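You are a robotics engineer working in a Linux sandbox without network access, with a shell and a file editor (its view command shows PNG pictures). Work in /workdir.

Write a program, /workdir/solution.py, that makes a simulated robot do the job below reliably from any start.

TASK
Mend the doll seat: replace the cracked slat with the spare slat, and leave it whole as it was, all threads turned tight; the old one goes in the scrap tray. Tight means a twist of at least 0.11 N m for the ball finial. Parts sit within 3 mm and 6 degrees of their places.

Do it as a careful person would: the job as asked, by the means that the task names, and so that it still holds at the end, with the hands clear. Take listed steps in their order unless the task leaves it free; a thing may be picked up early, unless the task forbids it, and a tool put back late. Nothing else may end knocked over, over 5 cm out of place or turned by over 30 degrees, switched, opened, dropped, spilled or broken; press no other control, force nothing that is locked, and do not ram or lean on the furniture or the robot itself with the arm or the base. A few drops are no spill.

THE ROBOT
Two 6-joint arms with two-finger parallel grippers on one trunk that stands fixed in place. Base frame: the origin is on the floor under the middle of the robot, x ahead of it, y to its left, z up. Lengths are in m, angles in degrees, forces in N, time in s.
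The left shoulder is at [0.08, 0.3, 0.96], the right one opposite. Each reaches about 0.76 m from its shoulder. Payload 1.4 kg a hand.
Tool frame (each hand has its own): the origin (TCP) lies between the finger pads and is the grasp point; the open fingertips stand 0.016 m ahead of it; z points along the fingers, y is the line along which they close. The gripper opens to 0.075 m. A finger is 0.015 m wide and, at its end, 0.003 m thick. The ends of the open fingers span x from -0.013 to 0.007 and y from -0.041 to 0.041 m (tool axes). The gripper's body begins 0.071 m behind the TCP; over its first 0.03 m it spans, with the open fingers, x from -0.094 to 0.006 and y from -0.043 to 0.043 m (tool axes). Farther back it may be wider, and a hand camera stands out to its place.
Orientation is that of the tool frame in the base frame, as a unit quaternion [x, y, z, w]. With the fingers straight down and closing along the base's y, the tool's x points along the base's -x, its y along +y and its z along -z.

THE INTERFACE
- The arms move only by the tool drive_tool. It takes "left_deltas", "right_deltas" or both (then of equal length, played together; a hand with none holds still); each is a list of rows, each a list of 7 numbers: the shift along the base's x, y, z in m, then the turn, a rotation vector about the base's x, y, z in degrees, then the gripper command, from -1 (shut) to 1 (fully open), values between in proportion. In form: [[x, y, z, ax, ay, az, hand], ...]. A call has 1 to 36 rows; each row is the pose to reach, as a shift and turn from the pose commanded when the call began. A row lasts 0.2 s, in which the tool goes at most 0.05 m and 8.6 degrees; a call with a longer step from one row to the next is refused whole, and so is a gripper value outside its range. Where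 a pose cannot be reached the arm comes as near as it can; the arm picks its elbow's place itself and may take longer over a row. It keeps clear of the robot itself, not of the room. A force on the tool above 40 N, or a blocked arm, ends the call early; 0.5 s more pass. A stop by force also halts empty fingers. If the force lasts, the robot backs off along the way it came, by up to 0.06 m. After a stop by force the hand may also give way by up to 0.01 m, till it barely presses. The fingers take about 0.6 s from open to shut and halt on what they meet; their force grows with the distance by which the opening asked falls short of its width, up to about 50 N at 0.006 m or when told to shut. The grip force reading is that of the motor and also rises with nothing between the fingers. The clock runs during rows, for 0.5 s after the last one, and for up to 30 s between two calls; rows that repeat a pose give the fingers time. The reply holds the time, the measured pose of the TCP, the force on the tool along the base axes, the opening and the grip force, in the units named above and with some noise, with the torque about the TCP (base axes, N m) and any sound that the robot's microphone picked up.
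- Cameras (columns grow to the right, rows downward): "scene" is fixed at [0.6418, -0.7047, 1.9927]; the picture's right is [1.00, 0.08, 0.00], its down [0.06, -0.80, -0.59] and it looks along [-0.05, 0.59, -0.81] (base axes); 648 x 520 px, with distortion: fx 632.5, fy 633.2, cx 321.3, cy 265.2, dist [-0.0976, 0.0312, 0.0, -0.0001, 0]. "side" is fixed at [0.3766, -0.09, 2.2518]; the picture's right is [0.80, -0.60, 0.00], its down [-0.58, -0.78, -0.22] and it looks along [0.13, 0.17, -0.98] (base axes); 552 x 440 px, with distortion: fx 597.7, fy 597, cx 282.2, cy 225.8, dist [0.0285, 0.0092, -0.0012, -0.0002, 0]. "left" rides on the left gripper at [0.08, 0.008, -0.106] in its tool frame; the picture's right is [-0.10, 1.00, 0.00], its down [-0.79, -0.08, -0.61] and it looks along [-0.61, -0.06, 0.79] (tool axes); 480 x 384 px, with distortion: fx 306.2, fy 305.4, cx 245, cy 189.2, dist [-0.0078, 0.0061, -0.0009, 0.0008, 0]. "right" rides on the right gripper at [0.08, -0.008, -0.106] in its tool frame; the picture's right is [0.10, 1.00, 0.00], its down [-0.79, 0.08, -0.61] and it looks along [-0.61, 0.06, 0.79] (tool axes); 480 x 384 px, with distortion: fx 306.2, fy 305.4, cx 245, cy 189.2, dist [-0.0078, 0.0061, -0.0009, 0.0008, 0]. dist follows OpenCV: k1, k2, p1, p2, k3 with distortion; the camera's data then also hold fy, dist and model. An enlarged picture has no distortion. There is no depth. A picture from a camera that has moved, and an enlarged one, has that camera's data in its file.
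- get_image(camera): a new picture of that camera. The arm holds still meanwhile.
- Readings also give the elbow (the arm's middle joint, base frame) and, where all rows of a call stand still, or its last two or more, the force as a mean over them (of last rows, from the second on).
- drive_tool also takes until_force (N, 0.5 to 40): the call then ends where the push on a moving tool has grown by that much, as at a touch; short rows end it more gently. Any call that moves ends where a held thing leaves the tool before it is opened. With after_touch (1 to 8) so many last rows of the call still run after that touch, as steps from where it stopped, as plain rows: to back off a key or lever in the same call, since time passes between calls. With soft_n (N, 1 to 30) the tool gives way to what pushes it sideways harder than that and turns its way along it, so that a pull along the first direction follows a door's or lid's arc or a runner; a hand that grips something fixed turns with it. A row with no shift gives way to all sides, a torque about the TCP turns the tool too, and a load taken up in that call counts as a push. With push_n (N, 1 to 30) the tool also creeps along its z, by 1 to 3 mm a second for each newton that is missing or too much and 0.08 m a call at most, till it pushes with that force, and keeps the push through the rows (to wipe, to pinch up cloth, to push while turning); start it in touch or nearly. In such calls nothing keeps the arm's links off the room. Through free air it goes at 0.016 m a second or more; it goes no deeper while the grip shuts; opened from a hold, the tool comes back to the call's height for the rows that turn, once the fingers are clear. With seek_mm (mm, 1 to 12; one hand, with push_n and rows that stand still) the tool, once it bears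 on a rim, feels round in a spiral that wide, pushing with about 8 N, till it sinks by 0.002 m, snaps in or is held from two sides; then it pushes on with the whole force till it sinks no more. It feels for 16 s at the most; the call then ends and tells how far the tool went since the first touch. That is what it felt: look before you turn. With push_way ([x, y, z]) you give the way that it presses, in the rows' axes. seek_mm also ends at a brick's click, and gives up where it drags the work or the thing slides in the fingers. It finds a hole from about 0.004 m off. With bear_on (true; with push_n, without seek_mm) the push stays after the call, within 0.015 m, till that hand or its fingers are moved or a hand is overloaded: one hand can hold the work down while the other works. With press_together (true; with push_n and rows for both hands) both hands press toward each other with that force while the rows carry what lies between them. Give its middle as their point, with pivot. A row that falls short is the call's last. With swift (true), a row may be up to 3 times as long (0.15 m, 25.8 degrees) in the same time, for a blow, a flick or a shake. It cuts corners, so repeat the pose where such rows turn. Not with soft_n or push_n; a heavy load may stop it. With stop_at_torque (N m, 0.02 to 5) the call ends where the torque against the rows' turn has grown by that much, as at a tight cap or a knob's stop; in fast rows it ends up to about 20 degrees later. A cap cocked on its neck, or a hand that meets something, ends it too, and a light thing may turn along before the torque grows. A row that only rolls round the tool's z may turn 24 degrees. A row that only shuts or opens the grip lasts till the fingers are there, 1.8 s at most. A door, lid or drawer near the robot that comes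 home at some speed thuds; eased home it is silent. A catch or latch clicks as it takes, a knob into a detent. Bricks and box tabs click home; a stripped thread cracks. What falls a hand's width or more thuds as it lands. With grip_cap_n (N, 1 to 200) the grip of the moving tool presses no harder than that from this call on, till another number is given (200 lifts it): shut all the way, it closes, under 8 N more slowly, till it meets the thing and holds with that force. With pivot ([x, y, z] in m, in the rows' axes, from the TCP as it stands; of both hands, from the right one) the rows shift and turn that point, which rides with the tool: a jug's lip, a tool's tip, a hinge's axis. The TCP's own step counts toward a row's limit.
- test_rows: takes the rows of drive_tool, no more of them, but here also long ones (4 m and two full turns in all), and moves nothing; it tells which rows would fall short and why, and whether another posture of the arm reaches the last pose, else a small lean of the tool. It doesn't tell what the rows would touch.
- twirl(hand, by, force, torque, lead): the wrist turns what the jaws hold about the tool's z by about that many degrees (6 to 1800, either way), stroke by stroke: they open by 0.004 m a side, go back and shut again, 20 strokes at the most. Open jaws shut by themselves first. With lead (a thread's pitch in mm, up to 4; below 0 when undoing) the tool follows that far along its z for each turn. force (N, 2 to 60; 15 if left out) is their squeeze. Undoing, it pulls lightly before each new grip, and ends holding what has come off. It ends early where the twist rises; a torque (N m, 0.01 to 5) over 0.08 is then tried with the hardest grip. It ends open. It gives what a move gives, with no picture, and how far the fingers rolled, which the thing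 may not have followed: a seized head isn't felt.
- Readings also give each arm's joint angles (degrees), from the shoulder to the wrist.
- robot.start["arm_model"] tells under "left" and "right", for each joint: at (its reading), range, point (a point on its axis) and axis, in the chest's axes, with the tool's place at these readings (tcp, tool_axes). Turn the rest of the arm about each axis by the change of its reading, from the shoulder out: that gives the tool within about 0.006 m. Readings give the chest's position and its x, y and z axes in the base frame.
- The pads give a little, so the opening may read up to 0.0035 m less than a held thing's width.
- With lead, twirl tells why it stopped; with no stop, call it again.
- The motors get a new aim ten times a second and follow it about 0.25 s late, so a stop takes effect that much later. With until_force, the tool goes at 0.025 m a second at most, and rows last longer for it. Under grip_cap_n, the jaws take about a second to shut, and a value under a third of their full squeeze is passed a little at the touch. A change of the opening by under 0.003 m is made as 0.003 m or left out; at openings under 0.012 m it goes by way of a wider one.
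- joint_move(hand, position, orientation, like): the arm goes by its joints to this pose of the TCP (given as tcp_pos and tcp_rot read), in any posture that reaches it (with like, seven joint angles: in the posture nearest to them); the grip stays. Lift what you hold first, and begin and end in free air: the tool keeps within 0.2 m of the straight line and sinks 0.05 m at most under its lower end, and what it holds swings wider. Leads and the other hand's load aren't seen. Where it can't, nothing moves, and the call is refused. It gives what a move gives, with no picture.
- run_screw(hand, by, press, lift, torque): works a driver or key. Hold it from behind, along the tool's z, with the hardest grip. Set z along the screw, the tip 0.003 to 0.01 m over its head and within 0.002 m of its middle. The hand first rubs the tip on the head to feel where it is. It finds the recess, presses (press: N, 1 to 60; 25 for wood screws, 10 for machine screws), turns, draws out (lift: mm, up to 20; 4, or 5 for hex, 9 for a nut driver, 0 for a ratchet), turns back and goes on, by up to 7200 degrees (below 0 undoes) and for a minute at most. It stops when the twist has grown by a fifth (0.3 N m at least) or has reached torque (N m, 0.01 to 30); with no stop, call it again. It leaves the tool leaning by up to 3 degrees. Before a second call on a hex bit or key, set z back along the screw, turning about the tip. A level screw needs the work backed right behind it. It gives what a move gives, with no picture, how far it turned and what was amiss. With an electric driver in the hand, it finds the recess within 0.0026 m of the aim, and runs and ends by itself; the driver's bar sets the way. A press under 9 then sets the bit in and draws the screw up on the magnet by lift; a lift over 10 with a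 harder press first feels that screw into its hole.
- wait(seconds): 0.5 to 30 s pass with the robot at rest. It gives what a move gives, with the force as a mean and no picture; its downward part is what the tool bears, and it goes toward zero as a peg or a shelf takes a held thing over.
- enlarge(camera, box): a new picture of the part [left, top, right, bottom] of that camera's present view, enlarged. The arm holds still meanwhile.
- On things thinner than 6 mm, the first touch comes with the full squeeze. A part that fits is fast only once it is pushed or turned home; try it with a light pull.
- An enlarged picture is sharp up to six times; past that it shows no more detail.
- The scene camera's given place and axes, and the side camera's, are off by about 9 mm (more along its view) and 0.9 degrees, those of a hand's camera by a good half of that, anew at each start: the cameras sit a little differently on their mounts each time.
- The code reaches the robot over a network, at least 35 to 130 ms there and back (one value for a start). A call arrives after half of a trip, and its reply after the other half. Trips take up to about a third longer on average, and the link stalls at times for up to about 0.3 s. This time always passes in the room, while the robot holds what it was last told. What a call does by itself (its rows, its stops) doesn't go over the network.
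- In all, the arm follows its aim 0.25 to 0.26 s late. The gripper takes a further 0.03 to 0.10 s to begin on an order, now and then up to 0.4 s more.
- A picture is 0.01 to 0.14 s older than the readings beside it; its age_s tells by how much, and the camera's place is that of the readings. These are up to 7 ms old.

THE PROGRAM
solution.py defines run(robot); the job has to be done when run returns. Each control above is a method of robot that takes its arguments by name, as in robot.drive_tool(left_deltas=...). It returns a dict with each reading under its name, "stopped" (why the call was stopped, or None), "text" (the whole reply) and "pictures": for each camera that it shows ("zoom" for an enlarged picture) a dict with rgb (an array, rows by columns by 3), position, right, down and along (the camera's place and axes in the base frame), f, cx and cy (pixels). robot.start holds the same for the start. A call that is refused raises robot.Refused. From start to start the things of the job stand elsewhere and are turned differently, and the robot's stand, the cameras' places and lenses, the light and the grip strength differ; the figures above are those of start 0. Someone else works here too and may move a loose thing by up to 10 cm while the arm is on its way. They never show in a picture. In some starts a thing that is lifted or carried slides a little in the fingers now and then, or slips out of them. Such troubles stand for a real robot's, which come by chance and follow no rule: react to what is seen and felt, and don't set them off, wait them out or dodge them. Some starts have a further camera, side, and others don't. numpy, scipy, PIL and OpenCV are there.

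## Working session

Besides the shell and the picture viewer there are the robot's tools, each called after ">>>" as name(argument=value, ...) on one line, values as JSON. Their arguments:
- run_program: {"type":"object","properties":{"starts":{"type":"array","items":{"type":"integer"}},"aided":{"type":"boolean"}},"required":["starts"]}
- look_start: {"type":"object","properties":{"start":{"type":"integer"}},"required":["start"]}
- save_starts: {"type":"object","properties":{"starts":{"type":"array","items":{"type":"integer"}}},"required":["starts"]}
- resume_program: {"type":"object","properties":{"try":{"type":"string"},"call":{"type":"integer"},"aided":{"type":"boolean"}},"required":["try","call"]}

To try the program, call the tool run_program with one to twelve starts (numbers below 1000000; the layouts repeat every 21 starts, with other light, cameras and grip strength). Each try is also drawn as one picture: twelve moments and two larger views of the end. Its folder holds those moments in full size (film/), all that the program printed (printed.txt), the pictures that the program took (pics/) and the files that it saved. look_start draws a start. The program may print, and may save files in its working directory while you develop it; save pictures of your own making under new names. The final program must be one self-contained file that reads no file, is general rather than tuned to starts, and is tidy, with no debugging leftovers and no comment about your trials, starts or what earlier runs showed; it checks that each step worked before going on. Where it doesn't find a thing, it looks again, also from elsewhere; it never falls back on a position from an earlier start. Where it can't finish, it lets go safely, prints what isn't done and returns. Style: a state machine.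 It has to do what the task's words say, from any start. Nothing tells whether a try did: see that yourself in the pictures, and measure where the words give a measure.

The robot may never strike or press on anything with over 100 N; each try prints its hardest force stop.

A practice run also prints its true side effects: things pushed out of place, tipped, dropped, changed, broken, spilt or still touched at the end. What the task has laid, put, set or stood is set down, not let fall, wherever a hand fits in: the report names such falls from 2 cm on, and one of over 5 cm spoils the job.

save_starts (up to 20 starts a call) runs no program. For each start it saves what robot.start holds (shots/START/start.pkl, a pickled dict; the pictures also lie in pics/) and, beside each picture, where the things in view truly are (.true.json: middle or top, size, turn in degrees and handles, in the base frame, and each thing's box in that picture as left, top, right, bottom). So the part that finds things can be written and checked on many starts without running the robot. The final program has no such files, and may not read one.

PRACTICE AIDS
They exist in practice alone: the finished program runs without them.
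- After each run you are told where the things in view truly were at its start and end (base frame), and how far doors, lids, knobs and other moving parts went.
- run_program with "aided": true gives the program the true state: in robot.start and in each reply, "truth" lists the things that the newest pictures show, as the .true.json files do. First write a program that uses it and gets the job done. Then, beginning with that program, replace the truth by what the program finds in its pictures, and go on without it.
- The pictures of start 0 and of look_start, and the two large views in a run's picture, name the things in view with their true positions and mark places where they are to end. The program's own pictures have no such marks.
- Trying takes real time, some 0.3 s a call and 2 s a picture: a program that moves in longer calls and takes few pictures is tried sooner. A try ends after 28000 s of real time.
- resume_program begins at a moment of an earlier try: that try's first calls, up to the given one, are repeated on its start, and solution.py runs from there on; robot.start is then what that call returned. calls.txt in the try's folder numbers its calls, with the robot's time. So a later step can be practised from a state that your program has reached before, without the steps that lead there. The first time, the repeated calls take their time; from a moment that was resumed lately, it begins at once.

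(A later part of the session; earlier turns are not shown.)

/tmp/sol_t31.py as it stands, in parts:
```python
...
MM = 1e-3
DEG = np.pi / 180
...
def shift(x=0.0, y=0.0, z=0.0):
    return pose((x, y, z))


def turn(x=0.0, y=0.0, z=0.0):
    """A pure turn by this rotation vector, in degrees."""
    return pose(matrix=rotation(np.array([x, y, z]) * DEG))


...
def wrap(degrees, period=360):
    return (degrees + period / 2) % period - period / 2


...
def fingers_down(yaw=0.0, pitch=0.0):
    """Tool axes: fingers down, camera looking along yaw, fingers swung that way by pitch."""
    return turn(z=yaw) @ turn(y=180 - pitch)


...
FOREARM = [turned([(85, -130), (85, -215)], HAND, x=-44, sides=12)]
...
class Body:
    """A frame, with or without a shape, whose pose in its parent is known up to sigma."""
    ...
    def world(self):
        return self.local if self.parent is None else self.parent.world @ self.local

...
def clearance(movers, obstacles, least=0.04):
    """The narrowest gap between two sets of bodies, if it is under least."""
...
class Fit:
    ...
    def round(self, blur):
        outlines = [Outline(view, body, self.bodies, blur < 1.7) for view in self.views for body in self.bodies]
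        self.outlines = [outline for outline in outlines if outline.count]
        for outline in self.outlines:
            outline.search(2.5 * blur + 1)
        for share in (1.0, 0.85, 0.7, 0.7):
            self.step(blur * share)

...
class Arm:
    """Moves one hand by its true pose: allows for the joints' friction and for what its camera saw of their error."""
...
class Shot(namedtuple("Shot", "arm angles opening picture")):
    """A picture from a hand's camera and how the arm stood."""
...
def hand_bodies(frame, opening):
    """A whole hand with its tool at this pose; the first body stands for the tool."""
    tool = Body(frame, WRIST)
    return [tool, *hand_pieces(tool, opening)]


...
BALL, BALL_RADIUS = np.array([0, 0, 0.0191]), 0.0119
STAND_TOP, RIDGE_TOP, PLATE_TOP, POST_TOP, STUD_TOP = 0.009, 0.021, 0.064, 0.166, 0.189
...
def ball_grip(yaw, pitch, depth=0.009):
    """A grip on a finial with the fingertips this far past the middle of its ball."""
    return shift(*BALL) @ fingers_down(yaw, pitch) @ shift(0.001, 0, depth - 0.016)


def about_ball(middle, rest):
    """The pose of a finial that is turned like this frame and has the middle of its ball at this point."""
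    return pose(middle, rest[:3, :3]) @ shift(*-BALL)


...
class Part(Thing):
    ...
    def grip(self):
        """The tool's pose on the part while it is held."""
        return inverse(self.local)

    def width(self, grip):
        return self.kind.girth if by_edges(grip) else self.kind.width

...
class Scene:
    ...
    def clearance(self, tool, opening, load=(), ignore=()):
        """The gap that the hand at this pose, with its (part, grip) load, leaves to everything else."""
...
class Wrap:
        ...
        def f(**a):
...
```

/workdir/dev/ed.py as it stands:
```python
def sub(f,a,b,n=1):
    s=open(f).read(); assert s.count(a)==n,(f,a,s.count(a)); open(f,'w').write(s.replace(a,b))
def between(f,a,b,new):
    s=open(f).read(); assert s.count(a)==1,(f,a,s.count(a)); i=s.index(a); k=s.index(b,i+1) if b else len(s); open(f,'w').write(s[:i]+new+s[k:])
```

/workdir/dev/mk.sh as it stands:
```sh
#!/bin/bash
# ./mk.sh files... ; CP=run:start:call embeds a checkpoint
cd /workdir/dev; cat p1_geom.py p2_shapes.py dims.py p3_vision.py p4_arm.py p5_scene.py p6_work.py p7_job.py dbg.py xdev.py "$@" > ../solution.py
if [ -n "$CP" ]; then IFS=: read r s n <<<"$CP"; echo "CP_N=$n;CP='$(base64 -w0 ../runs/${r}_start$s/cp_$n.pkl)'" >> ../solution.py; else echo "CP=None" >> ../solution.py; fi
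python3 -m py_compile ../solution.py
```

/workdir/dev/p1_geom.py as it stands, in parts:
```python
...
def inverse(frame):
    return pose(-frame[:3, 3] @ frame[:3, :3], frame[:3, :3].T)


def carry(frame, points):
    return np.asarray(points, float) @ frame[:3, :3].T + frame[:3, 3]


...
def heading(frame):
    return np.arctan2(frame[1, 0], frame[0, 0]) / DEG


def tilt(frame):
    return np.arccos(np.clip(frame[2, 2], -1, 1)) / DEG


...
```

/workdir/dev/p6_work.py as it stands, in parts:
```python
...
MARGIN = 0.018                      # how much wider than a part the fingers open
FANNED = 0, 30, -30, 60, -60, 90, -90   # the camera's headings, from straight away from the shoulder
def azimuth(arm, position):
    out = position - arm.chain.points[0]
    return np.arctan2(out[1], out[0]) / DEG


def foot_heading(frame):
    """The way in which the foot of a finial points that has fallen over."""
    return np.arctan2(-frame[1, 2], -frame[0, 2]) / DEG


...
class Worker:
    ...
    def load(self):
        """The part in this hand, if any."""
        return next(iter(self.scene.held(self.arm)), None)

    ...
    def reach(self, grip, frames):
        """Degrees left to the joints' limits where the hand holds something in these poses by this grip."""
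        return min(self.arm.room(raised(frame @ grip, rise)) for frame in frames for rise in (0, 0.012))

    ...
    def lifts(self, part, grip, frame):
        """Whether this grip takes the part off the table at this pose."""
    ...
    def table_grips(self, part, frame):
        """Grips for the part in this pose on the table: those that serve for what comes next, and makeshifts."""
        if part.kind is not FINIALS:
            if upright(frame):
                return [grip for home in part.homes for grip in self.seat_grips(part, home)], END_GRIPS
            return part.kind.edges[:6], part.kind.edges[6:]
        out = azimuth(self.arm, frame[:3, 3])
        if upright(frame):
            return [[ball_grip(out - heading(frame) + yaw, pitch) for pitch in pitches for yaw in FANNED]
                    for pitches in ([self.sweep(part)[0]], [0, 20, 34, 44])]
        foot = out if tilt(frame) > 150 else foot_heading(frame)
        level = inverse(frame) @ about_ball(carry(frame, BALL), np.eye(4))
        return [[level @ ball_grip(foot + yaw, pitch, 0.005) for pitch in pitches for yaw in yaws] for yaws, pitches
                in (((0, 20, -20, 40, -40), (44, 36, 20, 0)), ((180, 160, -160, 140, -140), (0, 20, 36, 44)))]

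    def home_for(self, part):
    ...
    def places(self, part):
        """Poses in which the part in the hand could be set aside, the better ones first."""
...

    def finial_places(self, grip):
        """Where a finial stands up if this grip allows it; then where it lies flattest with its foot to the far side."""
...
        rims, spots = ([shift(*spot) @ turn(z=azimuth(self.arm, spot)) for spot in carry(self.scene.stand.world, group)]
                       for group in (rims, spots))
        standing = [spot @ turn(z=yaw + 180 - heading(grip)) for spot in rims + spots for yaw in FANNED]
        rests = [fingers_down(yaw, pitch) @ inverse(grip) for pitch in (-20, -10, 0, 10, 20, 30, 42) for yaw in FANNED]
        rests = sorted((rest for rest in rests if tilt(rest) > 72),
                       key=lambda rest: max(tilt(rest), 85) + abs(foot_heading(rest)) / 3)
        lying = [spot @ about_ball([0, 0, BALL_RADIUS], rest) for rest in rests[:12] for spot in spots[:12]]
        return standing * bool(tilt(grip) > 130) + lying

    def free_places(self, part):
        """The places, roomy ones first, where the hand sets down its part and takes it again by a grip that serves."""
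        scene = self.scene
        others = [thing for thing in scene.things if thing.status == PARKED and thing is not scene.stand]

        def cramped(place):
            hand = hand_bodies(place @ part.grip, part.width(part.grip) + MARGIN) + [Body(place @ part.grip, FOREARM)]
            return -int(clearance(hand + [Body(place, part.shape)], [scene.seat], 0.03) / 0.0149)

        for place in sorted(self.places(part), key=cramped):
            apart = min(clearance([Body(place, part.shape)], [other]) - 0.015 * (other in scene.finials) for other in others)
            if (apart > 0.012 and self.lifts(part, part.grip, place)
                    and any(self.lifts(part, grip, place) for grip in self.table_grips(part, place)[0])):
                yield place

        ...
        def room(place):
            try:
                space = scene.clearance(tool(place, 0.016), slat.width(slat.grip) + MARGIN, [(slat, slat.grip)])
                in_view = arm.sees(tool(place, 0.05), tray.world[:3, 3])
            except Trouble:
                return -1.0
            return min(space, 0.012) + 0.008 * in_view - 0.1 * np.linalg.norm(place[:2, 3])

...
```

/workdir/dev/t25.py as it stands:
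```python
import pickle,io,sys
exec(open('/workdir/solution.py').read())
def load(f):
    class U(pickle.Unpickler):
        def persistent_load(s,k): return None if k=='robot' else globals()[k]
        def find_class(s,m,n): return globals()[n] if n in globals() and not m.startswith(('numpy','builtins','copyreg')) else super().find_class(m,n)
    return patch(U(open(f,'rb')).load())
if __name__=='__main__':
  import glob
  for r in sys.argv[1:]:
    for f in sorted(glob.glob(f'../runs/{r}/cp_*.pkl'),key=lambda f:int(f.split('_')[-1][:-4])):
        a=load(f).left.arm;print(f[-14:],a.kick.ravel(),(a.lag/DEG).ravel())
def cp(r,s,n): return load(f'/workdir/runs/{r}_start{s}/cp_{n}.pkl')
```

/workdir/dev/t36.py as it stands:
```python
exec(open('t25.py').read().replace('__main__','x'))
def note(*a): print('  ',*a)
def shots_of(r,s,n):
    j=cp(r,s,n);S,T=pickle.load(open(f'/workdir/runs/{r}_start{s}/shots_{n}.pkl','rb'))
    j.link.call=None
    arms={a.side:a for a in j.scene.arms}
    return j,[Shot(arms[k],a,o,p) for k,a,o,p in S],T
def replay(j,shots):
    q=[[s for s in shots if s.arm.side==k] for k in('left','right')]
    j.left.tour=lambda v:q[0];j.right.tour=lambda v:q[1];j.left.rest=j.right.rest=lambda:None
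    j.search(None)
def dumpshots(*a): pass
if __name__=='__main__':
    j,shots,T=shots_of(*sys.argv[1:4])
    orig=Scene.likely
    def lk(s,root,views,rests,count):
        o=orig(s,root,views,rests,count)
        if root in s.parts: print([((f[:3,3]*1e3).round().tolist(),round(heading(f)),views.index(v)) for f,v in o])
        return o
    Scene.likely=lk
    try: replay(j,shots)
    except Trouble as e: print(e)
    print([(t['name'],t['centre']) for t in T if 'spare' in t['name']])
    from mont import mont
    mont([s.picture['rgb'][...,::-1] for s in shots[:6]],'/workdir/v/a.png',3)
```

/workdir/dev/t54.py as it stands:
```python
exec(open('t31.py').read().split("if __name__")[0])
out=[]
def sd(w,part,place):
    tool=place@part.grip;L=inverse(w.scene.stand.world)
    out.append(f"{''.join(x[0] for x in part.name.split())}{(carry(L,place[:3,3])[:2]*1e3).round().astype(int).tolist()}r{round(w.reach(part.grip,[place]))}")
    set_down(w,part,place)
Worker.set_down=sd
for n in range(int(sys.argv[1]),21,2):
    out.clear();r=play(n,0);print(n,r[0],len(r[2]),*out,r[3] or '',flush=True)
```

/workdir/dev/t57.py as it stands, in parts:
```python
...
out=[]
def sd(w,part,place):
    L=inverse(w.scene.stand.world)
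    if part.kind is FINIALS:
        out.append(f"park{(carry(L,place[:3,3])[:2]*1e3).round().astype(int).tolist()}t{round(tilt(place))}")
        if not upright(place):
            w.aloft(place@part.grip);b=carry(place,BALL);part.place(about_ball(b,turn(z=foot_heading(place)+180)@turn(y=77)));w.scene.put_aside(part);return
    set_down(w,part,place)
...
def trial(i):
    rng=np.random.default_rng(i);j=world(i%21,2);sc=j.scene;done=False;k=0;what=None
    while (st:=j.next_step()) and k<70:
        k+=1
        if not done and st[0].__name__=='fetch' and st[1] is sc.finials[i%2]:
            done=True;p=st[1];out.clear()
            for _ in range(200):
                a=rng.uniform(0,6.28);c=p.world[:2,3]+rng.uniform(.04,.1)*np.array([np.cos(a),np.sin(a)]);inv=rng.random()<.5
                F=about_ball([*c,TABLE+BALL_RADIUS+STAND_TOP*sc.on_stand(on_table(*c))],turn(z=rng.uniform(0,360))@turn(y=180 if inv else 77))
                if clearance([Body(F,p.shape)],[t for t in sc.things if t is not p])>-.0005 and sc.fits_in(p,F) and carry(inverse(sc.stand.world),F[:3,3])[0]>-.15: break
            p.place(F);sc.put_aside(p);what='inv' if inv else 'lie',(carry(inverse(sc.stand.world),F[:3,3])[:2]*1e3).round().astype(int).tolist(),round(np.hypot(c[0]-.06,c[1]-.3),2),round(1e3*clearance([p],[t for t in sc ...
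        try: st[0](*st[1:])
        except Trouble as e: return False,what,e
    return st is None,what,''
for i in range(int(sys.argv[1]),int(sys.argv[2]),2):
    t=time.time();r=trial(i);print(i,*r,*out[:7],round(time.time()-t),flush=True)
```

```bash
cd /workdir/dev; cat > t48.py <<'E'
exec(open('t36.py').read().split("if __name__")[0])
import time
for r,s,n,c in (('054',12,1018,965),('054',3,1307,1254)):
    S,T=pickle.load(open(f'/workdir/runs/{r}_start{s}/shots_{n}.pkl','rb'));j=cp(r,s,c);j.link.call=None
    arms={a.side:a for a in j.scene.arms};shots=[Shot(arms[k],a,o,p) for k,a,o,p in S]
    t=time.time();print(r,s,n,[(p.name,(p.last_seen*1e3).round()) for p in j.scene.lost])
    try: replay(j,shots)
    except Trouble as e: print(e)
    print('    truth',[(t['name'],t['centre'],t['yaw'],t['tilt']) for t in T if ('finial' in t['name']) and t['centre'][2]<.8],round(time.time()-t))
E
python3 t48.py; CP=054:12:950 ./mk.sh e26.py; cat e26.py
```

```text
054 12 1018 [('left finial', array([643., 513.]))]
   find left finial 102 107 11 [593. 543. 752.] 179 172
    truth [('ball finial', [0.465, 0.395, 0.744], -45.0, 0), ('ball finial', [0.599, 0.539, 0.735], 165.0, 180)] 95
054 3 1307 [('left finial', array([595., 482.]))]
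   find left finial 107 107 10 [488. 472. 728.] 74 -38
    truth [('ball finial', [0.443, 0.322, 0.744], -2.0, 0), ('ball finial', [0.506, 0.472, 0.732], 60.0, 73)] 99
def run(robot): drive(robot)
```

>>> resume_program(try="054_start12", call=950, aided=true)

```text
start 12: the program ran to its end; ended at 1720 s after 154 calls; force stops 0; side effects: none; picture: runs/056_start12/film.png
truly, at the start (base frame, m): doll seat frame middle [0.456, 0.121, 0.815], turned -70.0 degrees; spare slat middle [0.311, 0.411, 0.746], turned -58.0 degrees; back slat middle [0.512, 0.141, 0.835], turned -70.0 degrees; back slat middle [0.512, 0.141, 0.869], turned -70.0 degrees; top rail middle [0.512, 0.141, 0.903], turned -70.0 degrees; ball finial middle [0.487, 0.209, 0.916], turned -70.0 degrees; ball finial middle [0.537, 0.073, 0.916], turned -70.0 degrees; cracked slat middle [0.512, 0.141, 0.801], turned -70.0 degrees; scrap top [0.715, 0.013, 0.724], turned -45.0 degrees; slat stand middle [0.336, 0.427, 0.73], turned -58.0 degrees
truly, at the end (base frame, m): doll seat frame middle [0.444, 0.091, 0.815], turned -48.0 degrees; spare slat middle [0.488, 0.13, 0.801], turned 132.0 degrees; back slat middle [0.488, 0.13, 0.835], turned -48.0 degrees; back slat middle [0.488, 0.13, 0.869], turned -48.0 degrees; top rail middle [0.487, 0.13, 0.903], turned -48.0 degrees; ball finial middle [0.465, 0.395, 0.744], turned -45.0 degrees; ball finial middle [0.487, 0.524, 0.735], turned 150.0 degrees; cracked slat middle [0.708, 0.011, 0.728], turned 112.0 degrees; scrap top [0.72, 0.017, 0.724], turned -45.0 degrees; slat stand middle [0.337, 0.427, 0.73], turned -58.0 degrees
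fetch: the left finial is not to be seen
park: there is no room for the left finial
park: there is no room for the left finial
park: there is no room for the left finial
park: there is no room for the left finial
park: there is no room for the left finial
park: there is no room for the left finial
Not done: the right finial is not in its place; the left finial is not in its place; the right finial is not tight; the left finial is not tight; the seat is not back where it stood
```

```bash
cd /workdir/runs/056_start12; cut -c1-210 log.txt | head -90
```

```text
## cp 950 fetch left finial t=1411.3
0 fetch by left [ -1.03  -4.81  24.18  24.43 -30.2   75.2 ]
      look#955 [ 0.6 -0.6 -0.3  2.3  2.  -4.3] seat [488. 128.] -47 
      look#957 [ 0.6 -0.6 -0.3  2.3  2.  -4.3] seat [488. 128.] -47 leftfi:3/37
TROUBLE 1420.9 fetch Missing('the left finial is not to be seen') ['fetch', 'take', 'close_on', 'travel', 'look', 'look']
## cp 957 recover  t=1420.9
## cp 965 search left finial t=1435.8
## cp 1018 shots t=1518.8
      truth ('ball fi', 599, 539, 735, 165.0, 180) ('cracked', 708, 11, 728, 112.0, 90)
1519 find left finial 105 111 11 [592. 543. 753.] 178 -176
## cp 1018 fetch left finial t=1518.8
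## cp 1034 views t=1577.3
1577 find left finial 115 119 3 [600. 546. 753.] 179 -178
      truth ('ball fi', 465, 395, 744, -45.0, 0) ('ball fi', 599, 539, 735, 165.0, 180)
1577 fetch by left [  6.02  -5.56  11.7   50.55 129.42 -19.81]
      look#1040 [ 0.6 -0.6 -0.3  2.3  2.  -4.3] seat [488. 128.] -47 
      look#1042 [ 0.7 -0.5 -0.2  2.3  1.9 -4.2] seat [488. 128.] -47 leftfi:48/54
1597 align [ 2.75 -0.72 -3.61  0.13 -0.48  0.11]
      look#1044 [ 0.6 -0.6 -0.   2.5  2.  -4.2] seat [488. 128.] -47 leftfi:44/45
1599 align [ 0.71 -1.65 -0.61  0.05 -0.31 -0.31]
      look#1046 [ 0.7 -0.7 -0.1  2.4  2.1 -4.3] seat [488. 128.] -47 leftfi:28/29
      look#1049 [ 0.7 -0.7 -0.1  2.4  2.1 -4.3] seat [488. 128.] -47 leftfi:113/130
## cp 1049 park left finial t=1602.7
TROUBLE 1602.7 park Trouble('there is no room for the left finial') ['park']
## cp 1049 recover  t=1602.7
## cp 1054 park left finial t=1615.0
TROUBLE 1615.0 park Trouble('there is no room for the left finial') ['park']
## cp 1054 recover  t=1615.0
## cp 1059 park left finial t=1626.8
TROUBLE 1626.8 park Trouble('there is no room for the left finial') ['park']
## cp 1059 recover  t=1626.8
## cp 1064 park left finial t=1638.3
TROUBLE 1638.3 park Trouble('there is no room for the left finial') ['park']
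## cp 1064 recover  t=1638.3
## cp 1069 park left finial t=1650.2
TROUBLE 1650.2 park Trouble('there is no room for the left finial') ['park']
## cp 1069 recover  t=1650.2
TROUBLE 1668.9 park Trouble('there is no room for the left finial') ['park']
1686 sink 14.4 of 13.2
1688 sink 15.0 of 13.2
1689 sink 12.7 of 13.2
1691 sink 1.3 of 13.2
## cp 1104 end t=1720.0
{'test_rows': [6, 5.3], 'drive_tool': [85, 204.9], 'joint_move': [36, 20.8], 'get_image': [26, 11.0], 'enlarge': [1, 0.5]}
```

```bash
cd /workdir/dev; cat > t58.py <<'E'
exec(open('t25.py').read().replace('__main__','x'))
def permits(arm,tools):
    sg=1 if arm.side=='left' else -1
    return all(arm.room(t)>2 and np.hypot(t[0,3]-.06,t[1,3]-.3*sg)>(.157 if sg*azimuth(arm,t[:3,3])<35 else .225) for t in tools)
Arm.permits=permits
j=cp(*sys.argv[1:4]);w=j.left;sc=j.scene;f=w.load;L=inverse(sc.stand.world)
print(tilt(f.grip),f.grip.round(3),tilt(f.world),foot_heading(f.world),heading(w.arm.tool),tilt(w.arm.tool))
P=w.places(f);print(len(P))
for place in P[:200:5]:
    t=place@f.grip
    print((carry(L,place[:3,3])*1e3).round(),round(tilt(place)),round(foot_heading(place)-azimuth(w.arm,place[:3,3])),'tool tilt',round(tilt(t)),'reach',round(w.reach(f.grip,[place])),'clear',round(1e3*sc.clearance(t,.042,ignore=[f])),w.lifts(f,f.grip,place),any(w.lifts(f,g,place) for g in w.table_grips(f,place)[0]))
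E
python3 t58.py 056 12 1049; grep -n "def fingers_down" -A8 p1_geom.py; grep -n "def tilt" -A4 p1_geom.py; grep -n "def heading" -A4 p1_geom.py
```

```text
42.4593352941711 [[ 0.54  0.69 -0.49  0.01]
 [-0.5   0.73  0.47 -0.01]
 [ 0.68 -0.01  0.74  0.01]
 [ 0.    0.    0.    1.  ]] 178.31320490783608 -144.8508023912694 -135.32814492719385 135.8802371706199
144
[114. 326.  21.] 118 1 tool tilt 160 reach -90 clear 40 False True
[ 42. 287.  21.] 118 1 tool tilt 160 reach -90 clear 40 False True
[-30. 247.  21.] 118 1 tool tilt 160 reach -90 clear 40 False True
[193. 321.  21.] 118 -29 tool tilt 160 reach -90 clear 40 False True
[122. 242.  21.] 118 -29 tool tilt 160 reach -90 clear 40 False True
[ 33. 325.  21.] 118 30 tool tilt 160 reach -90 clear 40 False True
[-38. 285.  21.] 118 30 tool tilt 160 reach -90 clear -3 False True
[178. 247.  21.] 118 30 tool tilt 160 reach -90 clear 40 False True
[114. 285.  24.] 128 1 tool tilt 170 reach -90 clear 40 False True
[ 42. 245.  24.] 128 1 tool tilt 170 reach -90 clear 40 False True
[-22. 323.  24.] 128 -29 tool tilt 170 reach -90 clear 40 False True
[192. 279.  24.] 128 -29 tool tilt 170 reach -90 clear 40 False True
[126. 315.  21.] 118 -58 tool tilt 160 reach -90 clear 40 False True
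[ 56. 276.  21.] 118 -58 tool tilt 160 reach -90 clear 40 False True
[-15. 238.  21.] 118 -58 tool tilt 160 reach -90 clear 40 False True
[169. 323.  21.] 118 59 tool tilt 160 reach -90 clear 40 False True
[ 98. 242.  21.] 118 59 tool tilt 160 reach -90 clear 40 False True
[ 34. 324.  24.] 128 30 tool tilt 170 reach -90 clear 40 False True
[-37. 283.  24.] 128 30 tool tilt 170 reach -90 clear 14 False True
[178. 245.  24.] 128 30 tool tilt 170 reach -90 clear 40 False True
[113. 282.  26.] 138 1 tool tilt 180 reach -90 clear 40 False True
[ 42. 243.  26.] 138 1 tool tilt 180 reach -90 clear 40 False True
[-23. 321.  26.] 138 -29 tool tilt 180 reach -90 clear 40 False True
[190. 278.  26.] 138 -29 tool tilt 180 reach -90 clear 40 False True
[125. 314.  24.] 128 -58 tool tilt 170 reach -90 clear 40 False True
[ 54. 276.  24.] 128 -58 tool tilt 170 reach -90 clear 40 False True
[-17. 237.  24.] 128 -58 tool tilt 170 reach -90 clear 40 False True
[196. 304.  21.] 118 -88 tool tilt 160 reach -90 clear 40 False False
[126. 225.  21.] 118 -88 tool tilt 160 reach -90 clear 40 False True
87:def fingers_down(yaw=0.0, pitch=0.0):
88-    """Tool axes: fingers down, camera looking along yaw, fingers swung that way by pitch."""
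89-    return turn(z=yaw) @ turn(y=180 - pitch)
90-
91-
92-def spread(x, y, z, about_x, about_y, about_z):
93-    """Standard deviations of a pose, from mm and degrees."""
94-    return np.array([x * MM, y * MM, z * MM, about_x * DEG, about_y * DEG, about_z * DEG])
75:def tilt(frame):
76-    return np.arccos(np.clip(frame[2, 2], -1, 1)) / DEG
77-
78-
79-def wrap(degrees, period=360):
71:def heading(frame):
72-    return np.arctan2(frame[1, 0], frame[0, 0]) / DEG
73-
74-
75-def tilt(frame):
```

```bash
cd /workdir/dev; python3 - <<'E'
from ed import *
sub('p6_work.py',"""        rests = sorted((rest for rest in rests if tilt(rest) > 72),
                       key=lambda rest: max(tilt(rest), 85) + abs(foot_heading(rest)) / 3)
        lying = [spot @ about_ball([0, 0, BALL_RADIUS], rest) for rest in rests[:12] for spot in spots[:12]]
        return standing * bool(tilt(grip) > 130) + lying
""","""        rests = sorted((rest for rest in rests if 72 < tilt(rest) < 158),
                       key=lambda rest: max(tilt(rest), 85) + abs(foot_heading(rest)) / 2)
        lying = (spot @ about_ball([0, 0, BALL_RADIUS], rest) for rest in rests for spot in spots[::-1])
        return [place for places in (standing * bool(tilt(grip) > 130), lying)
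                for place in islice((place for place in places if self.arm.room(place @ grip) > 6), 80)]
""",1)
E
./mk.sh e26.py; python3 t58.py 056 12 1049 | head -20; CP=056:12:1049 ./mk.sh e26.py
```

```text
42.4593352941711 [[ 0.54  0.69 -0.49  0.01]
 [-0.5   0.73  0.47 -0.01]
 [ 0.68 -0.01  0.74  0.01]
 [ 0.    0.    0.    1.  ]] 178.31320490783608 -144.8508023912694 -135.32814492719385 135.8802371706199
80
[-30. 203.  26.] 138 1 tool tilt 180 reach 20 clear 40 True True
[113. 200.  28.] 148 1 tool tilt 170 reach 39 clear 30 True True
[-36. 201.  26.] 138 30 tool tilt 180 reach 23 clear 24 True True
[-30. 197.  30.] 158 1 tool tilt 160 reach 65 clear 31 True True
[ 41. 237.  30.] 158 1 tool tilt 160 reach 56 clear 40 True True
[-25. 199.  28.] 148 -28 tool tilt 170 reach 44 clear 24 True True
[-13. 190.  21.] 118 -87 tool tilt 160 reach 31 clear 19 True True
[ 94. 195.  21.] 118 89 tool tilt 160 reach 23 clear 22 True True
[-35. 239.  28.] 148 30 tool tilt 170 reach 31 clear 40 True True
[-41. 196.  26.] 138 59 tool tilt 180 reach 29 clear 16 True True
[ 45. 196.  30.] 158 -28 tool tilt 160 reach 60 clear 21 True True
[115. 235.  30.] 158 -28 tool tilt 160 reach 47 clear 40 True True
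[ 55. 188.  23.] 128 -88 tool tilt 170 reach 32 clear 17 True True
[-45. 190.  24.] 128 89 tool tilt 170 reach 33 clear -25 False True
[179. 197.  30.] 158 31 tool tilt 160 reach 51 clear 38 True True
```

>>> resume_program(try="056_start12", call=1049, aided=true)

```text
start 12: the program ran to its end; ended at 2845 s after 784 calls; force stops 0; side effects: none; picture: runs/057_start12/film.png
truly, at the start (base frame, m): doll seat frame middle [0.456, 0.121, 0.815], turned -70.0 degrees; spare slat middle [0.311, 0.411, 0.746], turned -58.0 degrees; back slat middle [0.512, 0.141, 0.835], turned -70.0 degrees; back slat middle [0.512, 0.141, 0.869], turned -70.0 degrees; top rail middle [0.512, 0.141, 0.903], turned -70.0 degrees; ball finial middle [0.487, 0.209, 0.916], turned -70.0 degrees; ball finial middle [0.537, 0.073, 0.916], turned -70.0 degrees; cracked slat middle [0.512, 0.141, 0.801], turned -70.0 degrees; scrap top [0.715, 0.013, 0.724], turned -45.0 degrees; slat stand middle [0.336, 0.427, 0.73], turned -58.0 degrees
truly, at the end (base frame, m): doll seat frame middle [0.454, 0.112, 0.815], turned -57.0 degrees; spare slat middle [0.503, 0.144, 0.801], turned 123.0 degrees; back slat middle [0.503, 0.144, 0.835], turned -57.0 degrees; back slat middle [0.503, 0.144, 0.869], turned -57.0 degrees; top rail middle [0.502, 0.145, 0.903], turned -57.0 degrees; ball finial middle [0.463, 0.205, 0.916], turned 21.0 degrees; ball finial middle [0.543, 0.085, 0.916], turned -173.0 degrees; cracked slat middle [0.708, 0.011, 0.728], turned 112.0 degrees; scrap top [0.72, 0.017, 0.724], turned -45.0 degrees; slat stand middle [0.337, 0.427, 0.73], turned -58.0 degrees
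Done: the seat is mended.
```

```bash
cd /workdir/runs/057_start12; grep -n "## cp\|TROUBLE\|find \|fetch by\|place\|down\|orient\|felt" log.txt | cut -c1-190 | head -70
```

```text
1:## cp 1049 recover  t=1602.7
2:## cp 1054 park left finial t=1610.2
3:1610 place [  41.52  199.95   28.08   51.74 -151.69   40.92]
14:1632 down [-1.41  2.07 -1.37 -0.83  2.41 -0.12]
16:## cp 1079 fetch left finial t=1635.7
17:## cp 1095 views t=1663.5
18:1664 find left finial 97 99 3 [522. 500. 746.] 138 -10
20:1664 fetch by left [  -6.82    8.62   17.97 -101.42   78.06  104.12]
30:## cp 1111 park left finial t=1694.7
31:1695 place [-32.92 208.17  16.71  95.8   44.31 -22.08]
40:1713 down [ 1.7   4.03  4.04 -0.49  0.4   0.24]
42:## cp 1128 fetch left finial t=1716.3
43:## cp 1144 views t=1745.0
44:1745 find left finial 90 90 3 [491. 578. 726.] 74 -151
46:1745 fetch by left [ -4.79  -5.68  27.27 -38.2  -49.44 150.45]
58:## cp 1167 park left finial t=1778.7
59:1779 place [-33.19 207.93   6.41  48.11  63.46 -72.63]
68:1795 down [-0.32  2.    2.32 -0.91  1.63 -0.05]
70:## cp 1184 fetch left finial t=1798.5
71:## cp 1200 views t=1825.7
72:1826 find left finial 101 103 3 [491. 559. 732.] 91 51
74:1826 fetch by left [ -7.31  -5.43  25.35 -62.51 -52.99 143.7 ]
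88:## cp 1225 park left finial t=1862.2
89:1862 place [184.32 208.21   8.52  67.19  62.62 -91.29]
98:1879 down [ 1.9   3.66  3.53 -0.03  1.22  1.57]
100:## cp 1242 fetch left finial t=1882.7
101:## cp 1258 views t=1910.0
102:1910 find left finial 91 92 3 [606. 386. 731.] 91 -25
104:1910 fetch by left [  -7.38    2.96   26.77   68.58  -28.33 -156.44]
112:## cp 1272 park left finial t=1935.0
113:1935 place [184.36 208.12   8.09  71.03  50.85 -80.71]
122:1951 down [ 0.61  1.31 -0.88 -0.17  2.13  0.24]
124:## cp 1289 fetch left finial t=1954.3
125:## cp 1305 views t=1984.3
126:1984 find left finial 91 91 3 [602. 378. 731.] 91 101
128:1984 fetch by left [  -7.3    -0.59   27.37   69.73    2.8  -161.33]
138:## cp 1326 park left finial t=2016.5
139:2016 place [-90.    60.     9.     0.43   0.07   3.88]
148:2038 down [ 1.71  1.95  4.46 -1.41  0.34  0.09]
151:## cp 1344 fetch left finial t=2041.0
152:2041 fetch by left [  0.34  -4.91  24.18  29.43 -27.45  90.59]
164:## cp 1372 fit left finial t=2071.6
188:## cp 1417 tighten left finial t=2118.2
276:2395 felt -100 [ 0.03 -0.02  0.01  0.01  0.05  0.08  0.05  0.04  0.02  0.01  0.  ]
281:2420 felt -100 [0.08 0.   0.02 0.02 0.07 0.07 0.05 0.04 0.05 0.05 0.07 0.02]
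286:2445 felt -100 [0.06 0.06 0.01 0.02 0.03 0.07 0.04 0.06 0.03 0.07 0.16 0.05]
291:2456 felt -14 [0.28 0.33]
294:## cp 1600 fetch right finial t=2460.7
295:2461 fetch by left [  0.77  -0.64  26.1    0.     0.   140.33]
305:## cp 1621 fit right finial t=2482.0
331:## cp 1664 tighten right finial t=2528.3
399:2794 felt -170 [-0.01  0.01 -0.04 -0.03 -0.03  0.04  0.03 -0.03  0.03  0.01  0.05  0.02  0.02  0.04  0.05  0.06  0.04]
404:2828 felt -154 [-0.01  0.   -0.04 -0.01  0.    0.    0.01  0.   -0.02  0.04  0.02  0.03  0.17  0.17  0.21  0.2   0.24]
407:## cp 1826 inspect  t=2831.8
411:## cp 1833 end t=2845.0
```

```bash
cd /workdir/runs/057_start12; sed -n 1,150p log.txt | grep -v "sink\|look#.*-4[0-9] $" | cut -c1-170 | sed 's/\[ *[-0-9. ]*\] seat \[[0-9. ]*\] -4[0-9]//' | grep -v "align"; cd /workdir/dev; cat > t59.py <<'E'
exec(open('t25.py').read().replace('__main__','x'))
for n in (1054,1111,1167,1225,1272,1326):
    j=cp('057',12,n);f=j.left.load;az=azimuth(j.left.arm,f.world[:3,3])
    print(n,'grip tilt',round(tilt(f.grip)),'foot dir in tool',(-f.local[:3,2]).round(2),'world tilt',round(tilt(f.world)),'foot',round(wrap(foot_heading(f.world)-az)),'cam',round(wrap(heading(j.left.arm.tool)+180-az)),'r',np.hypot(*(f.world[:2,3]-[.06,.3])).round(2))
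E
python3 t59.py
```

```text
## cp 1049 recover  t=1602.7
## cp 1054 park left finial t=1610.2
1610 place [  41.52  199.95   28.08   51.74 -151.69   40.92]
      look#1065  leftfi:25/28
      look#1067  stand:42/48 leftfi:26/27
      look#1069  stand:43/47 leftfi:113/126
      look#1071  stand:27/36 leftfi:25/27
      look#1077  stand:83/86 leftfi:24/25
1632 down [-1.41  2.07 -1.37 -0.83  2.41 -0.12]
      truth ('ball fi', 465, 395, 744, -45.0, 0) ('ball fi', 518, 495, 735, 139.0, 145)
## cp 1079 fetch left finial t=1635.7
## cp 1095 views t=1663.5
1664 find left finial 97 99 3 [522. 500. 746.] 138 -10
      truth ('ball fi', 465, 395, 744, -45.0, 0) ('ball fi', 520, 495, 734, 138.0, 139)
1664 fetch by left [  -6.82    8.62   17.97 -101.42   78.06  104.12]
      look#1102  stand:63/63 leftfi:41/43
      look#1104  stand:53/53 leftfi:39/40
      look#1106  stand:59/60 rightf:32/52 leftfi:38/38
      look#1108  stand:58/59 rightf:14/48 leftfi:24/24
      look#1111  stand:52/52 leftfi:93/100
## cp 1111 park left finial t=1694.7
1695 place [-32.92 208.17  16.71  95.8   44.31 -22.08]
      look#1116  leftfi:22/25
      look#1118  stand:55/56 leftfi:24/24
      look#1120  stand:55/56 leftfi:94/103
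      look#1122  stand:56/56 leftfi:24/25
      look#1126  stand:70/70 leftfi:19/25
1713 down [ 1.7   4.03  4.04 -0.49  0.4   0.24]
      truth ('ball fi', 465, 395, 744, -45.0, 0) ('ball fi', 486, 561, 733, 133.0, 97)
## cp 1128 fetch left finial t=1716.3
## cp 1144 views t=1745.0
1745 find left finial 90 90 3 [491. 578. 726.] 74 -151
      truth ('ball fi', 465, 395, 744, -45.0, 0) ('ball fi', 487, 567, 732, 133.0, 74)
1745 fetch by left [ -4.79  -5.68  27.27 -38.2  -49.44 150.45]
      look#1151  stand:39/39 leftfi:35/36
      look#1153  stand:46/58 leftfi:35/35
      look#1160  stand:46/52 leftfi:39/39
      look#1162  stand:45/66 leftfi:33/33
      look#1164  stand:64/67 leftfi:18/19
      look#1167  stand:41/41 leftfi:105/113
## cp 1167 park left finial t=1778.7
1779 place [-33.19 207.93   6.41  48.11  63.46 -72.63]
      look#1172  leftfi:22/22
      look#1174  stand:57/66 leftfi:22/22
      look#1176  stand:58/66 leftfi:101/105
      look#1178  stand:63/64 leftfi:21/21
      look#1182  stand:75/83 leftfi:20/21
1795 down [-0.32  2.    2.32 -0.91  1.63 -0.05]
      truth ('ball fi', 465, 395, 744, -45.0, 0) ('ball fi', 487, 556, 733, 118.0, 70)
## cp 1184 fetch left finial t=1798.5
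## cp 1200 views t=1825.7
1826 find left finial 101 103 3 [491. 559. 732.] 91 51
      truth ('ball fi', 465, 395, 744, -45.0, 0) ('ball fi', 486, 549, 732, 118.0, 90)
1826 fetch by left [ -7.31  -5.43  25.35 -62.51 -52.99 143.7 ]
      look#1205  tray:33/36
      look#1207  stand:66/74 tray:24/35 leftfi:27/34
      look#1209  stand:60/76 tray:14/24 leftfi:36/40
      look#1211  stand:67/76 tray:16/26 leftfi:35/38
      look#1213  stand:74/84 tray:17/27 leftfi:29/30
      look#1220  stand:73/83 tray:14/24 leftfi:34/36
      look#1222  stand:72/82 tray:16/24 leftfi:22/22
      look#1225  stand:66/76 tray:16/26 leftfi:107/113
## cp 1225 park left finial t=1862.2
1862 place [184.32 208.21   8.52  67.19  62.62 -91.29]
      look#1230  tray:115/124 leftfi:17/18
      look#1232  tray:58/86 leftfi:18/18
      look#1234  tray:64/85 leftfi:108/114
      look#1236  tray:61/83 leftfi:20/20
      look#1240  tray:84/101 leftfi:20/20
1879 down [ 1.9   3.66  3.53 -0.03  1.22  1.57]
      truth ('ball fi', 465, 395, 744, -45.0, 0) ('ball fi', 600, 374, 732, 84.0, 74)
## cp 1242 fetch left finial t=1882.7
## cp 1258 views t=1910.0
1910 find left finial 91 92 3 [606. 386. 731.] 91 -25
      truth ('ball fi', 465, 395, 744, -45.0, 0) ('ball fi', 596, 380, 732, 91.0, 90)
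1910 fetch by left [  -7.38    2.96   26.77   68.58  -28.33 -156.44]
      look#1265  leftfi:27/29
      look#1267  stand:5/7 leftfi:32/32
      look#1269  stand:4/4 leftfi:21/21
      look#1272  leftfi:114/117
## cp 1272 park left finial t=1935.0
1935 place [184.36 208.12   8.09  71.03  50.85 -80.71]
      look#1277  leftfi:19/20
      look#1279  leftfi:18/19
      look#1281  leftfi:113/119
      look#1283  leftfi:19/20
      look#1287  leftfi:19/20
1951 down [ 0.61  1.31 -0.88 -0.17  2.13  0.24]
      truth ('ball fi', 465, 395, 744, -45.0, 0) ('ball fi', 596, 371, 732, 109.0, 75)
## cp 1289 fetch left finial t=1954.3
## cp 1305 views t=1984.3
1984 find left finial 91 91 3 [602. 378. 731.] 91 101
      truth ('ball fi', 465, 395, 744, -45.0, 0) ('ball fi', 594, 368, 732, 109.0, 90)
1984 fetch by left [  -7.3    -0.59   27.37   69.73    2.8  -161.33]
      look#1312  leftfi:36/36
      look#1319  leftfi:31/36
      look#1321  leftfi:21/23
      look#1323  leftfi:10/10
      look#1326  leftfi:109/109
## cp 1326 park left finial t=2016.5
2016 place [-90.    60.     9.     0.43   0.07   3.88]
      look#1331  stand:51/78 rightf:13/15 leftfi:17/20
      look#1333  stand:86/86 leftfi:20/20
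      look#1335  stand:36/41 leftfi:112/112
      look#1337  stand:38/38 leftfi:20/20
      look#1341  stand:38/38 leftfi:19/20
2038 down [ 1.71  1.95  4.46 -1.41  0.34  0.09]
      truth ('ball fi', 465, 395, 744, -45.0, 0) ('ball fi', 344, 537, 745, -144.0, 3)
      look#1344  stand:32/40 leftfi:26/26
1054 grip tilt 42 foot dir in tool [-0.68  0.01 -0.74] world tilt 178 foot -169 cam 20 r 0.59
1111 grip tilt 76 foot dir in tool [-0.91 -0.33 -0.25] world tilt 143 foot 1 cam 35 r 0.5
1167 grip tilt 134 foot dir in tool [-0.34  0.63  0.7 ] world tilt 74 foot 9 cam -31 r 0.51
1225 grip tilt 122 foot dir in tool [-0.55  0.65  0.53] world tilt 91 foot -1 cam -42 r 0.51
1272 grip tilt 130 foot dir in tool [-0.7  -0.32  0.64] world tilt 91 foot -6 cam 13 r 0.55
1326 grip tilt 135 foot dir in tool [-0.71  0.01  0.71] world tilt 89 foot 13 cam 13 r 0.55
```

```bash
cd /workdir/dev; python3 - <<'E'
from ed import *
s=open('p6_work.py').read()
a=s.index("    def finial_places(self, grip):");b=s.index("    def free_places(self, part):")
s=s[:a]+'''    def finial_places(self, grip):
        """Where a finial stands, if need be set down a little askew; then where it lies with its foot to the far side."""
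        rims = [(x, y, STAND_TOP) for x in (0.09, -0.09) for y in (0.06, 0, -0.06)]
        spots = [(x, y, 0) for y in (0.31, 0.27, 0.23, 0.19) for x in (0.11, 0.04, -0.03, 0.18)]
        rims, spots = ([shift(*spot) @ turn(z=azimuth(self.arm, spot)) for spot in carry(self.scene.stand.world, group)]
                       for group in (rims, spots))
        toward = turn(z=np.arctan2(grip[1, 2], grip[0, 2]) / DEG)
        stances = [np.eye(4), shift(z=2 * MM) @ toward @ turn(y=13) @ inverse(toward)] * bool(tilt(grip) > 115)
        standing = [spot @ turn(z=yaw + 180 - heading(stance @ grip)) @ stance
                    for stance in stances for spot in rims + spots for yaw in FANNED]
        rests = [fingers_down(yaw, pitch) @ inverse(grip) for pitch in (-20, -10, 0, 10, 20, 30, 42) for yaw in FANNED]
        rests = sorted((rest for rest in rests if 72 < tilt(rest) < 158),
                       key=lambda rest: max(tilt(rest), 85) + abs(foot_heading(rest)) / 2)
        lying = [spot @ about_ball([0, 0, BALL_RADIUS], rest) for rest in rests for spot in spots]
        return [place for place in standing + lying if self.arm.room(place @ grip) > 6]

'''+s[b:]
open('p6_work.py','w').write(s)
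sub('p6_work.py','''        def cramped(place):
            hand = hand_bodies(place @ part.grip, part.width(part.grip) + MARGIN) + [Body(place @ part.grip, FOREARM)]
            return -int(clearance(hand + [Body(place, part.shape)], [scene.seat], 0.03) / 0.0149)

        for place in sorted(self.places(part), key=cramped):
''','''        def rank(place):
            hand = hand_bodies(place @ part.grip, part.width(part.grip) + MARGIN) + [Body(place @ part.grip, FOREARM)]
            room = clearance(hand + [Body(place, part.shape)], [scene.seat], 0.03)
            return np.digitize(tilt(place), (5, 30)), -int(room / 0.0149)

        for place in sorted(self.places(part), key=rank):
''',1)
sub('p6_work.py','''        return [[level @ ball_grip(foot + yaw, pitch, 0.005) for pitch in pitches for yaw in yaws] for yaws, pitches
                in (((0, 20, -20, 40, -40), (44, 36, 20, 0)), ((180, 160, -160, 140, -140), (0, 20, 36, 44)))]
''','''        grips = [level @ ball_grip(foot + yaw, pitch, 0.005)
                 for pitch in (44, 36, 20, 0, -20, -35) for yaw in (0, 20, -20, 40, -40, 180, 160, -160, 140, -140)]
        grips.sort(key=lambda grip: -tilt(grip))
        return grips[:9], grips[9:]
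''',1)
sub('t57.py',"turn(z=foot_heading(place)+180)@turn(y=77)","turn(z=foot_heading(place)+180+RNG[0].normal(0,12))@turn(y=max(RNG[0].choice([74,90]),tilt(place)-RNG[0].uniform(5,50)))",1)
sub('t57.py',"rng=np.random.default_rng(i);","rng=RNG[0]=np.random.default_rng(i);",1)
sub('t57.py',"out=[]","out=[];RNG=[0]",1)
sub('t57.py',"180 if inv else 77","180 if inv else rng.choice([74,90])",1)
sub('t57.py',"*out[:7]","len(out),*out[:6]",1)
sub('t57.py',"round(np.hypot(c[0]-.06,c[1]-.3),2)","round(float(np.hypot(c[0]-.06,c[1]-.3)),2)",1)
E
./mk.sh e26.py; cp ../solution.py /tmp/sol_t31.py
python3 t57.py 0 42 > /tmp/a & python3 t57.py 1 42 > /tmp/b; wait; cat /tmp/a /tmp/b | sort -n
```

```text
0 True ('lie', [169, -56], 0.24, 100)  3 take t125 p55 park[90, 60]t13 take t180 p0 11
1 False ('inv', [18, -65], 0.18, 100) the left finial is out of reach 0 7
2 False ('inv', [126, 24], 0.32, 66) the right finial is out of reach 0 7
3 True ('inv', [-70, 6], 0.21, 100)  6 take t20 p20 park[55, 262]t118 take t125 p-55 park[-90, 60]t13 take t150 p30 take t180 p0 13
4 True ('lie', [150, 63], 0.33, 100)  3 take t141 p39 park[90, 60]t0 take t180 p0 8
5 True ('lie', [212, 278], 0.52, 100)  4 take t134 p-46 park[110, 310]t13 take t170 p10 take t180 p0 11
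6 True ('inv', [74, 2], 0.26, 100)  5 take t36 p-36 park[40, 204]t134 take t117 p-63 park[-90, 60]t13 take t180 p0 16
7 False ('lie', [116, -166], 0.15, 100) the left finial is out of reach 0 7
8 True ('inv', [153, 60], 0.33, 100)  7 take t36 p-36 park[46, 205]t124 take t108 p-72 park[45, 327]t72 take t150 p-30 park[90, 60]t0 12
9 True ('lie', [153, 310], 0.48, 100)  4 take t134 p-46 park[90, 0]t0 take t150 p30 take t180 p0 11
10 True ('lie', [138, 69], 0.33, 100)  5 take t117 p-38 park[118, 327]t85 take t134 p-46 park[-90, 60]t0 take t180 p0 16
11 True ('inv', [129, 21], 0.27, 34)  8 take t36 p-36 park[-30, 206]t124 take t119 p-54 park[118, 327]t80 take t150 p-30 park[90, 0]t0 16
12 False ('lie', [132, 46], 0.4, 100) the right finial is out of reach 0 9
13 False ('inv', [148, 110], 0.35, 17) the left finial is out of reach 0 7
14 True ('lie', [134, 57], 0.36, 59)  5 take t106 p-47 park[40, 289]t82 take t134 p-46 park[-90, 60]t0 take t170 p10 14
15 True ('inv', [136, -136], 0.28, 100)  6 take t36 p-36 park[-26, 243]t134 take t119 p-61 park[90, -60]t13 take t144 p36 take t180 p0 13
16 True ('inv', [59, 2], 0.23, 100)  5 take t36 p-36 park[-26, 245]t124 take t136 p-44 park[90, 60]t0 take t180 p0 12
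17 True ('lie', [157, -9], 0.27, 32)  4 take t142 p-38 park[-90, 60]t0 take t160 p20 take t170 p10 11
18 True ('lie', [154, 123], 0.34, 86)  5 take t124 p-49 park[121, 325]t75 take t150 p-30 park[90, 60]t0 take t180 p0 12
19 False ('lie', [124, -9], 0.22, 5) the left finial is out of reach 0 8
20 False ('lie', [138, -9], 0.36, 62) the right finial is out of reach 0 8
21 True ('lie', [165, 21], 0.29, 51)  6 take t106 p-65 park[39, 328]t74 take t134 p-46 park[90, 0]t0 take t150 p30 take t180 p0 14
22 False ('inv', [49, -5], 0.23, 100) the right finial is out of reach 0 7
23 True ('inv', [132, -66], 0.25, 100)  8 take t36 p-36 park[113, 201]t144 take t92 p-75 park[38, 209]t78 take t124 p-49 park[90, -60]t13 18
24 True ('inv', [165, 25], 0.4, 49)  5 take t36 p-36 park[-25, 243]t134 take t123 p-57 park[-90, 60]t13 take t180 p0 13
25 True ('lie', [116, 44], 0.28, 19)  6 take t75 p46 park[104, 327]t73 take t150 p-30 park[90, 0]t0 take t150 p30 take t180 p0 12
26 True ('lie', [169, 26], 0.31, 37)  3 take t131 p-43 park[90, 60]t13 take t180 p0 10
27 False ('inv', [129, -44], 0.23, 88) the left finial is out of reach 0 6
28 True ('lie', [175, 43], 0.32, 60)  3 take t138 p36 park[90, 60]t0 take t180 p0 8
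29 True ('inv', [127, 52], 0.3, 18)  6 take t36 p-36 park[46, 205]t124 take t132 p-48 park[90, 0]t13 take t170 p10 take t180 p0 11
30 True ('inv', [60, 119], 0.28, 100)  5 take t44 p-44 park[-25, 287]t116 take t128 p-52 park[90, 60]t13 take t180 p0 12
31 True ('lie', [147, 21], 0.26, 44)  4 take t139 p-35 park[-90, 60]t0 take t150 p30 take t180 p0 9
32 True ('inv', [63, 129], 0.34, 100)  5 take t44 p-44 park[-30, 207]t116 take t142 p-38 park[90, 60]t0 take t180 p0 12
33 False ('lie', [30, 3], 0.31, 50) the left finial is out of reach 0 7
34 True ('inv', [154, 391], 0.6, 100)  5 take t44 p-44 park[45, 206]t116 take t142 p-38 park[90, -60]t0 take t180 p0 12
35 True ('inv', [170, 39], 0.36, 38)  8 take t36 p-36 park[-30, 204]t134 take t90 p-59 park[44, 208]t82 take t142 p-38 park[90, 0]t0 17
36 True ('lie', [-116, -12], 0.19, 100)  5 take t109 p62 park[-46, 320]t81 take t134 p-46 park[-90, 0]t0 take t180 p0 11
37 True ('inv', [98, 82], 0.31, 1)  8 take t0 p0 park[121, 304]t138 take t105 p-75 park[47, 327]t75 take t150 p-30 park[90, 0]t0 12
38 True ('inv', [135, 138], 0.4, 67)  7 take t36 p-36 park[41, 204]t134 take t99 p-71 park[110, 249]t81 take t124 p-49 park[-90, 60]t13 16
39 False ('inv', [42, -54], 0.16, 99) the left finial is out of reach 0 5
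40 True ('lie', [156, -64], 0.21, 100)  3 take t121 p37 park[40, 230]t13 take t180 p0 13
41 True ('inv', [163, 46], 0.42, 52)  8 take t44 p-44 park[44, 203]t136 take t108 p-72 park[46, 248]t82 take t146 p-27 park[-90, 60]t0 16
```

```bash
cd /workdir/dev; python3 - <<'E'
from ed import *
sub('p6_work.py','''        foot = out if tilt(frame) > 150 else foot_heading(frame)
''','''        foot, yaws = foot_heading(frame), (0, 20, -20, 40, -40, 180, 160, -160, 140, -140)
        if tilt(frame) > 150:
            foot, yaws = out, FANNED
''',1)
sub('p6_work.py','''        grips = [level @ ball_grip(foot + yaw, pitch, 0.005)
                 for pitch in (44, 36, 20, 0, -20, -35) for yaw in (0, 20, -20, 40, -40, 180, 160, -160, 140, -140)]
        grips.sort(key=lambda grip: -tilt(grip))
''','''        grips = [level @ ball_grip(foot + yaw, pitch, 0.005) for pitch in (44, 36, 20, 0, -20, -35) for yaw in yaws]
        grips.sort(key=lambda grip: -round(tilt(grip)))
''',1)
E
./mk.sh e26.py; cp ../solution.py /tmp/sol_t31.py
python3 t54.py 0 > /tmp/a & python3 t54.py 1 > /tmp/b; wait; cat /tmp/a /tmp/b | sort -n | cut -c1-60; CP=054:0:456 ./mk.sh e26.py; echo 'UNTIL="fetch"' >> ../solution.py
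```

```text
0 True 29 rf[90, -60]r20 lf[90, 60]r30 tr[40, 245]r34 ts[40,
1 True 29 rf[90, 60]r47 lf[90, 0]r12 tr[40, 245]r54 ts[40, 2
2 True 27 rf[90, 60]r51 lf[90, 0]r32 tr[40, 245]r28 ts[40, 2
3 True 27 rf[90, 60]r48 lf[-90, 60]r17 tr[40, 245]r44 ts[40,
4 True 29 rf[90, 60]r48 lf[90, 0]r13 tr[40, 245]r50 ts[40, 2
5 True 29 rf[90, 60]r51 lf[110, 310]r37 tr[40, 245]r41 ts[40
6 True 27 rf[90, 60]r54 lf[90, 0]r28 tr[40, 245]r26 ts[40, 2
7 True 29 rf[90, 60]r47 lf[90, -60]r9 tr[40, 245]r37 ts[40, 
8 True 29 rf[90, 60]r54 lf[90, 0]r33 tr[40, 245]r44 ts[40, 2
9 True 29 rf[90, 60]r47 lf[110, 310]r68 tr[40, 245]r52 ts[40
10 True 29 rf[90, 60]r52 lf[90, 0]r21 tr[40, 245]r35 ts[40, 
11 True 27 rf[90, 60]r53 lf[90, 0]r20 tr[40, 245]r33 ts[40, 
12 True 27 rf[90, 60]r60 lf[90, 0]r43 tr[40, 200]r30 ts[40, 
13 True 29 rf[110, 310]r16 lf[90, 60]r23 tr[40, 245]r40 ts[4
14 True 27 rf[90, 60]r57 lf[90, 0]r24 tr[40, 245]r32 ts[40, 
15 True 27 rf[-90, 60]r47 lf[90, -60]r16 tr[40, 245]r43 ts[4
16 True 29 rf[90, 60]r54 lf[90, 0]r17 tr[40, 245]r50 ts[40, 
17 True 30 rf[90, 60]r51 lf[90, 0]r26 tr[40, 245]r30 ts[40, 
18 True 29 rf[90, 60]r49 lf[90, 0]r36 tr[40, 245]r47 ts[40, 
19 True 29 rf[90, 0]r32 lf[90, 60]r23 tr[40, 245]r23 ts[40, 
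20 True 27 rf[90, 60]r58 lf[90, 0]r38 tr[40, 245]r28 ts[40, 
```

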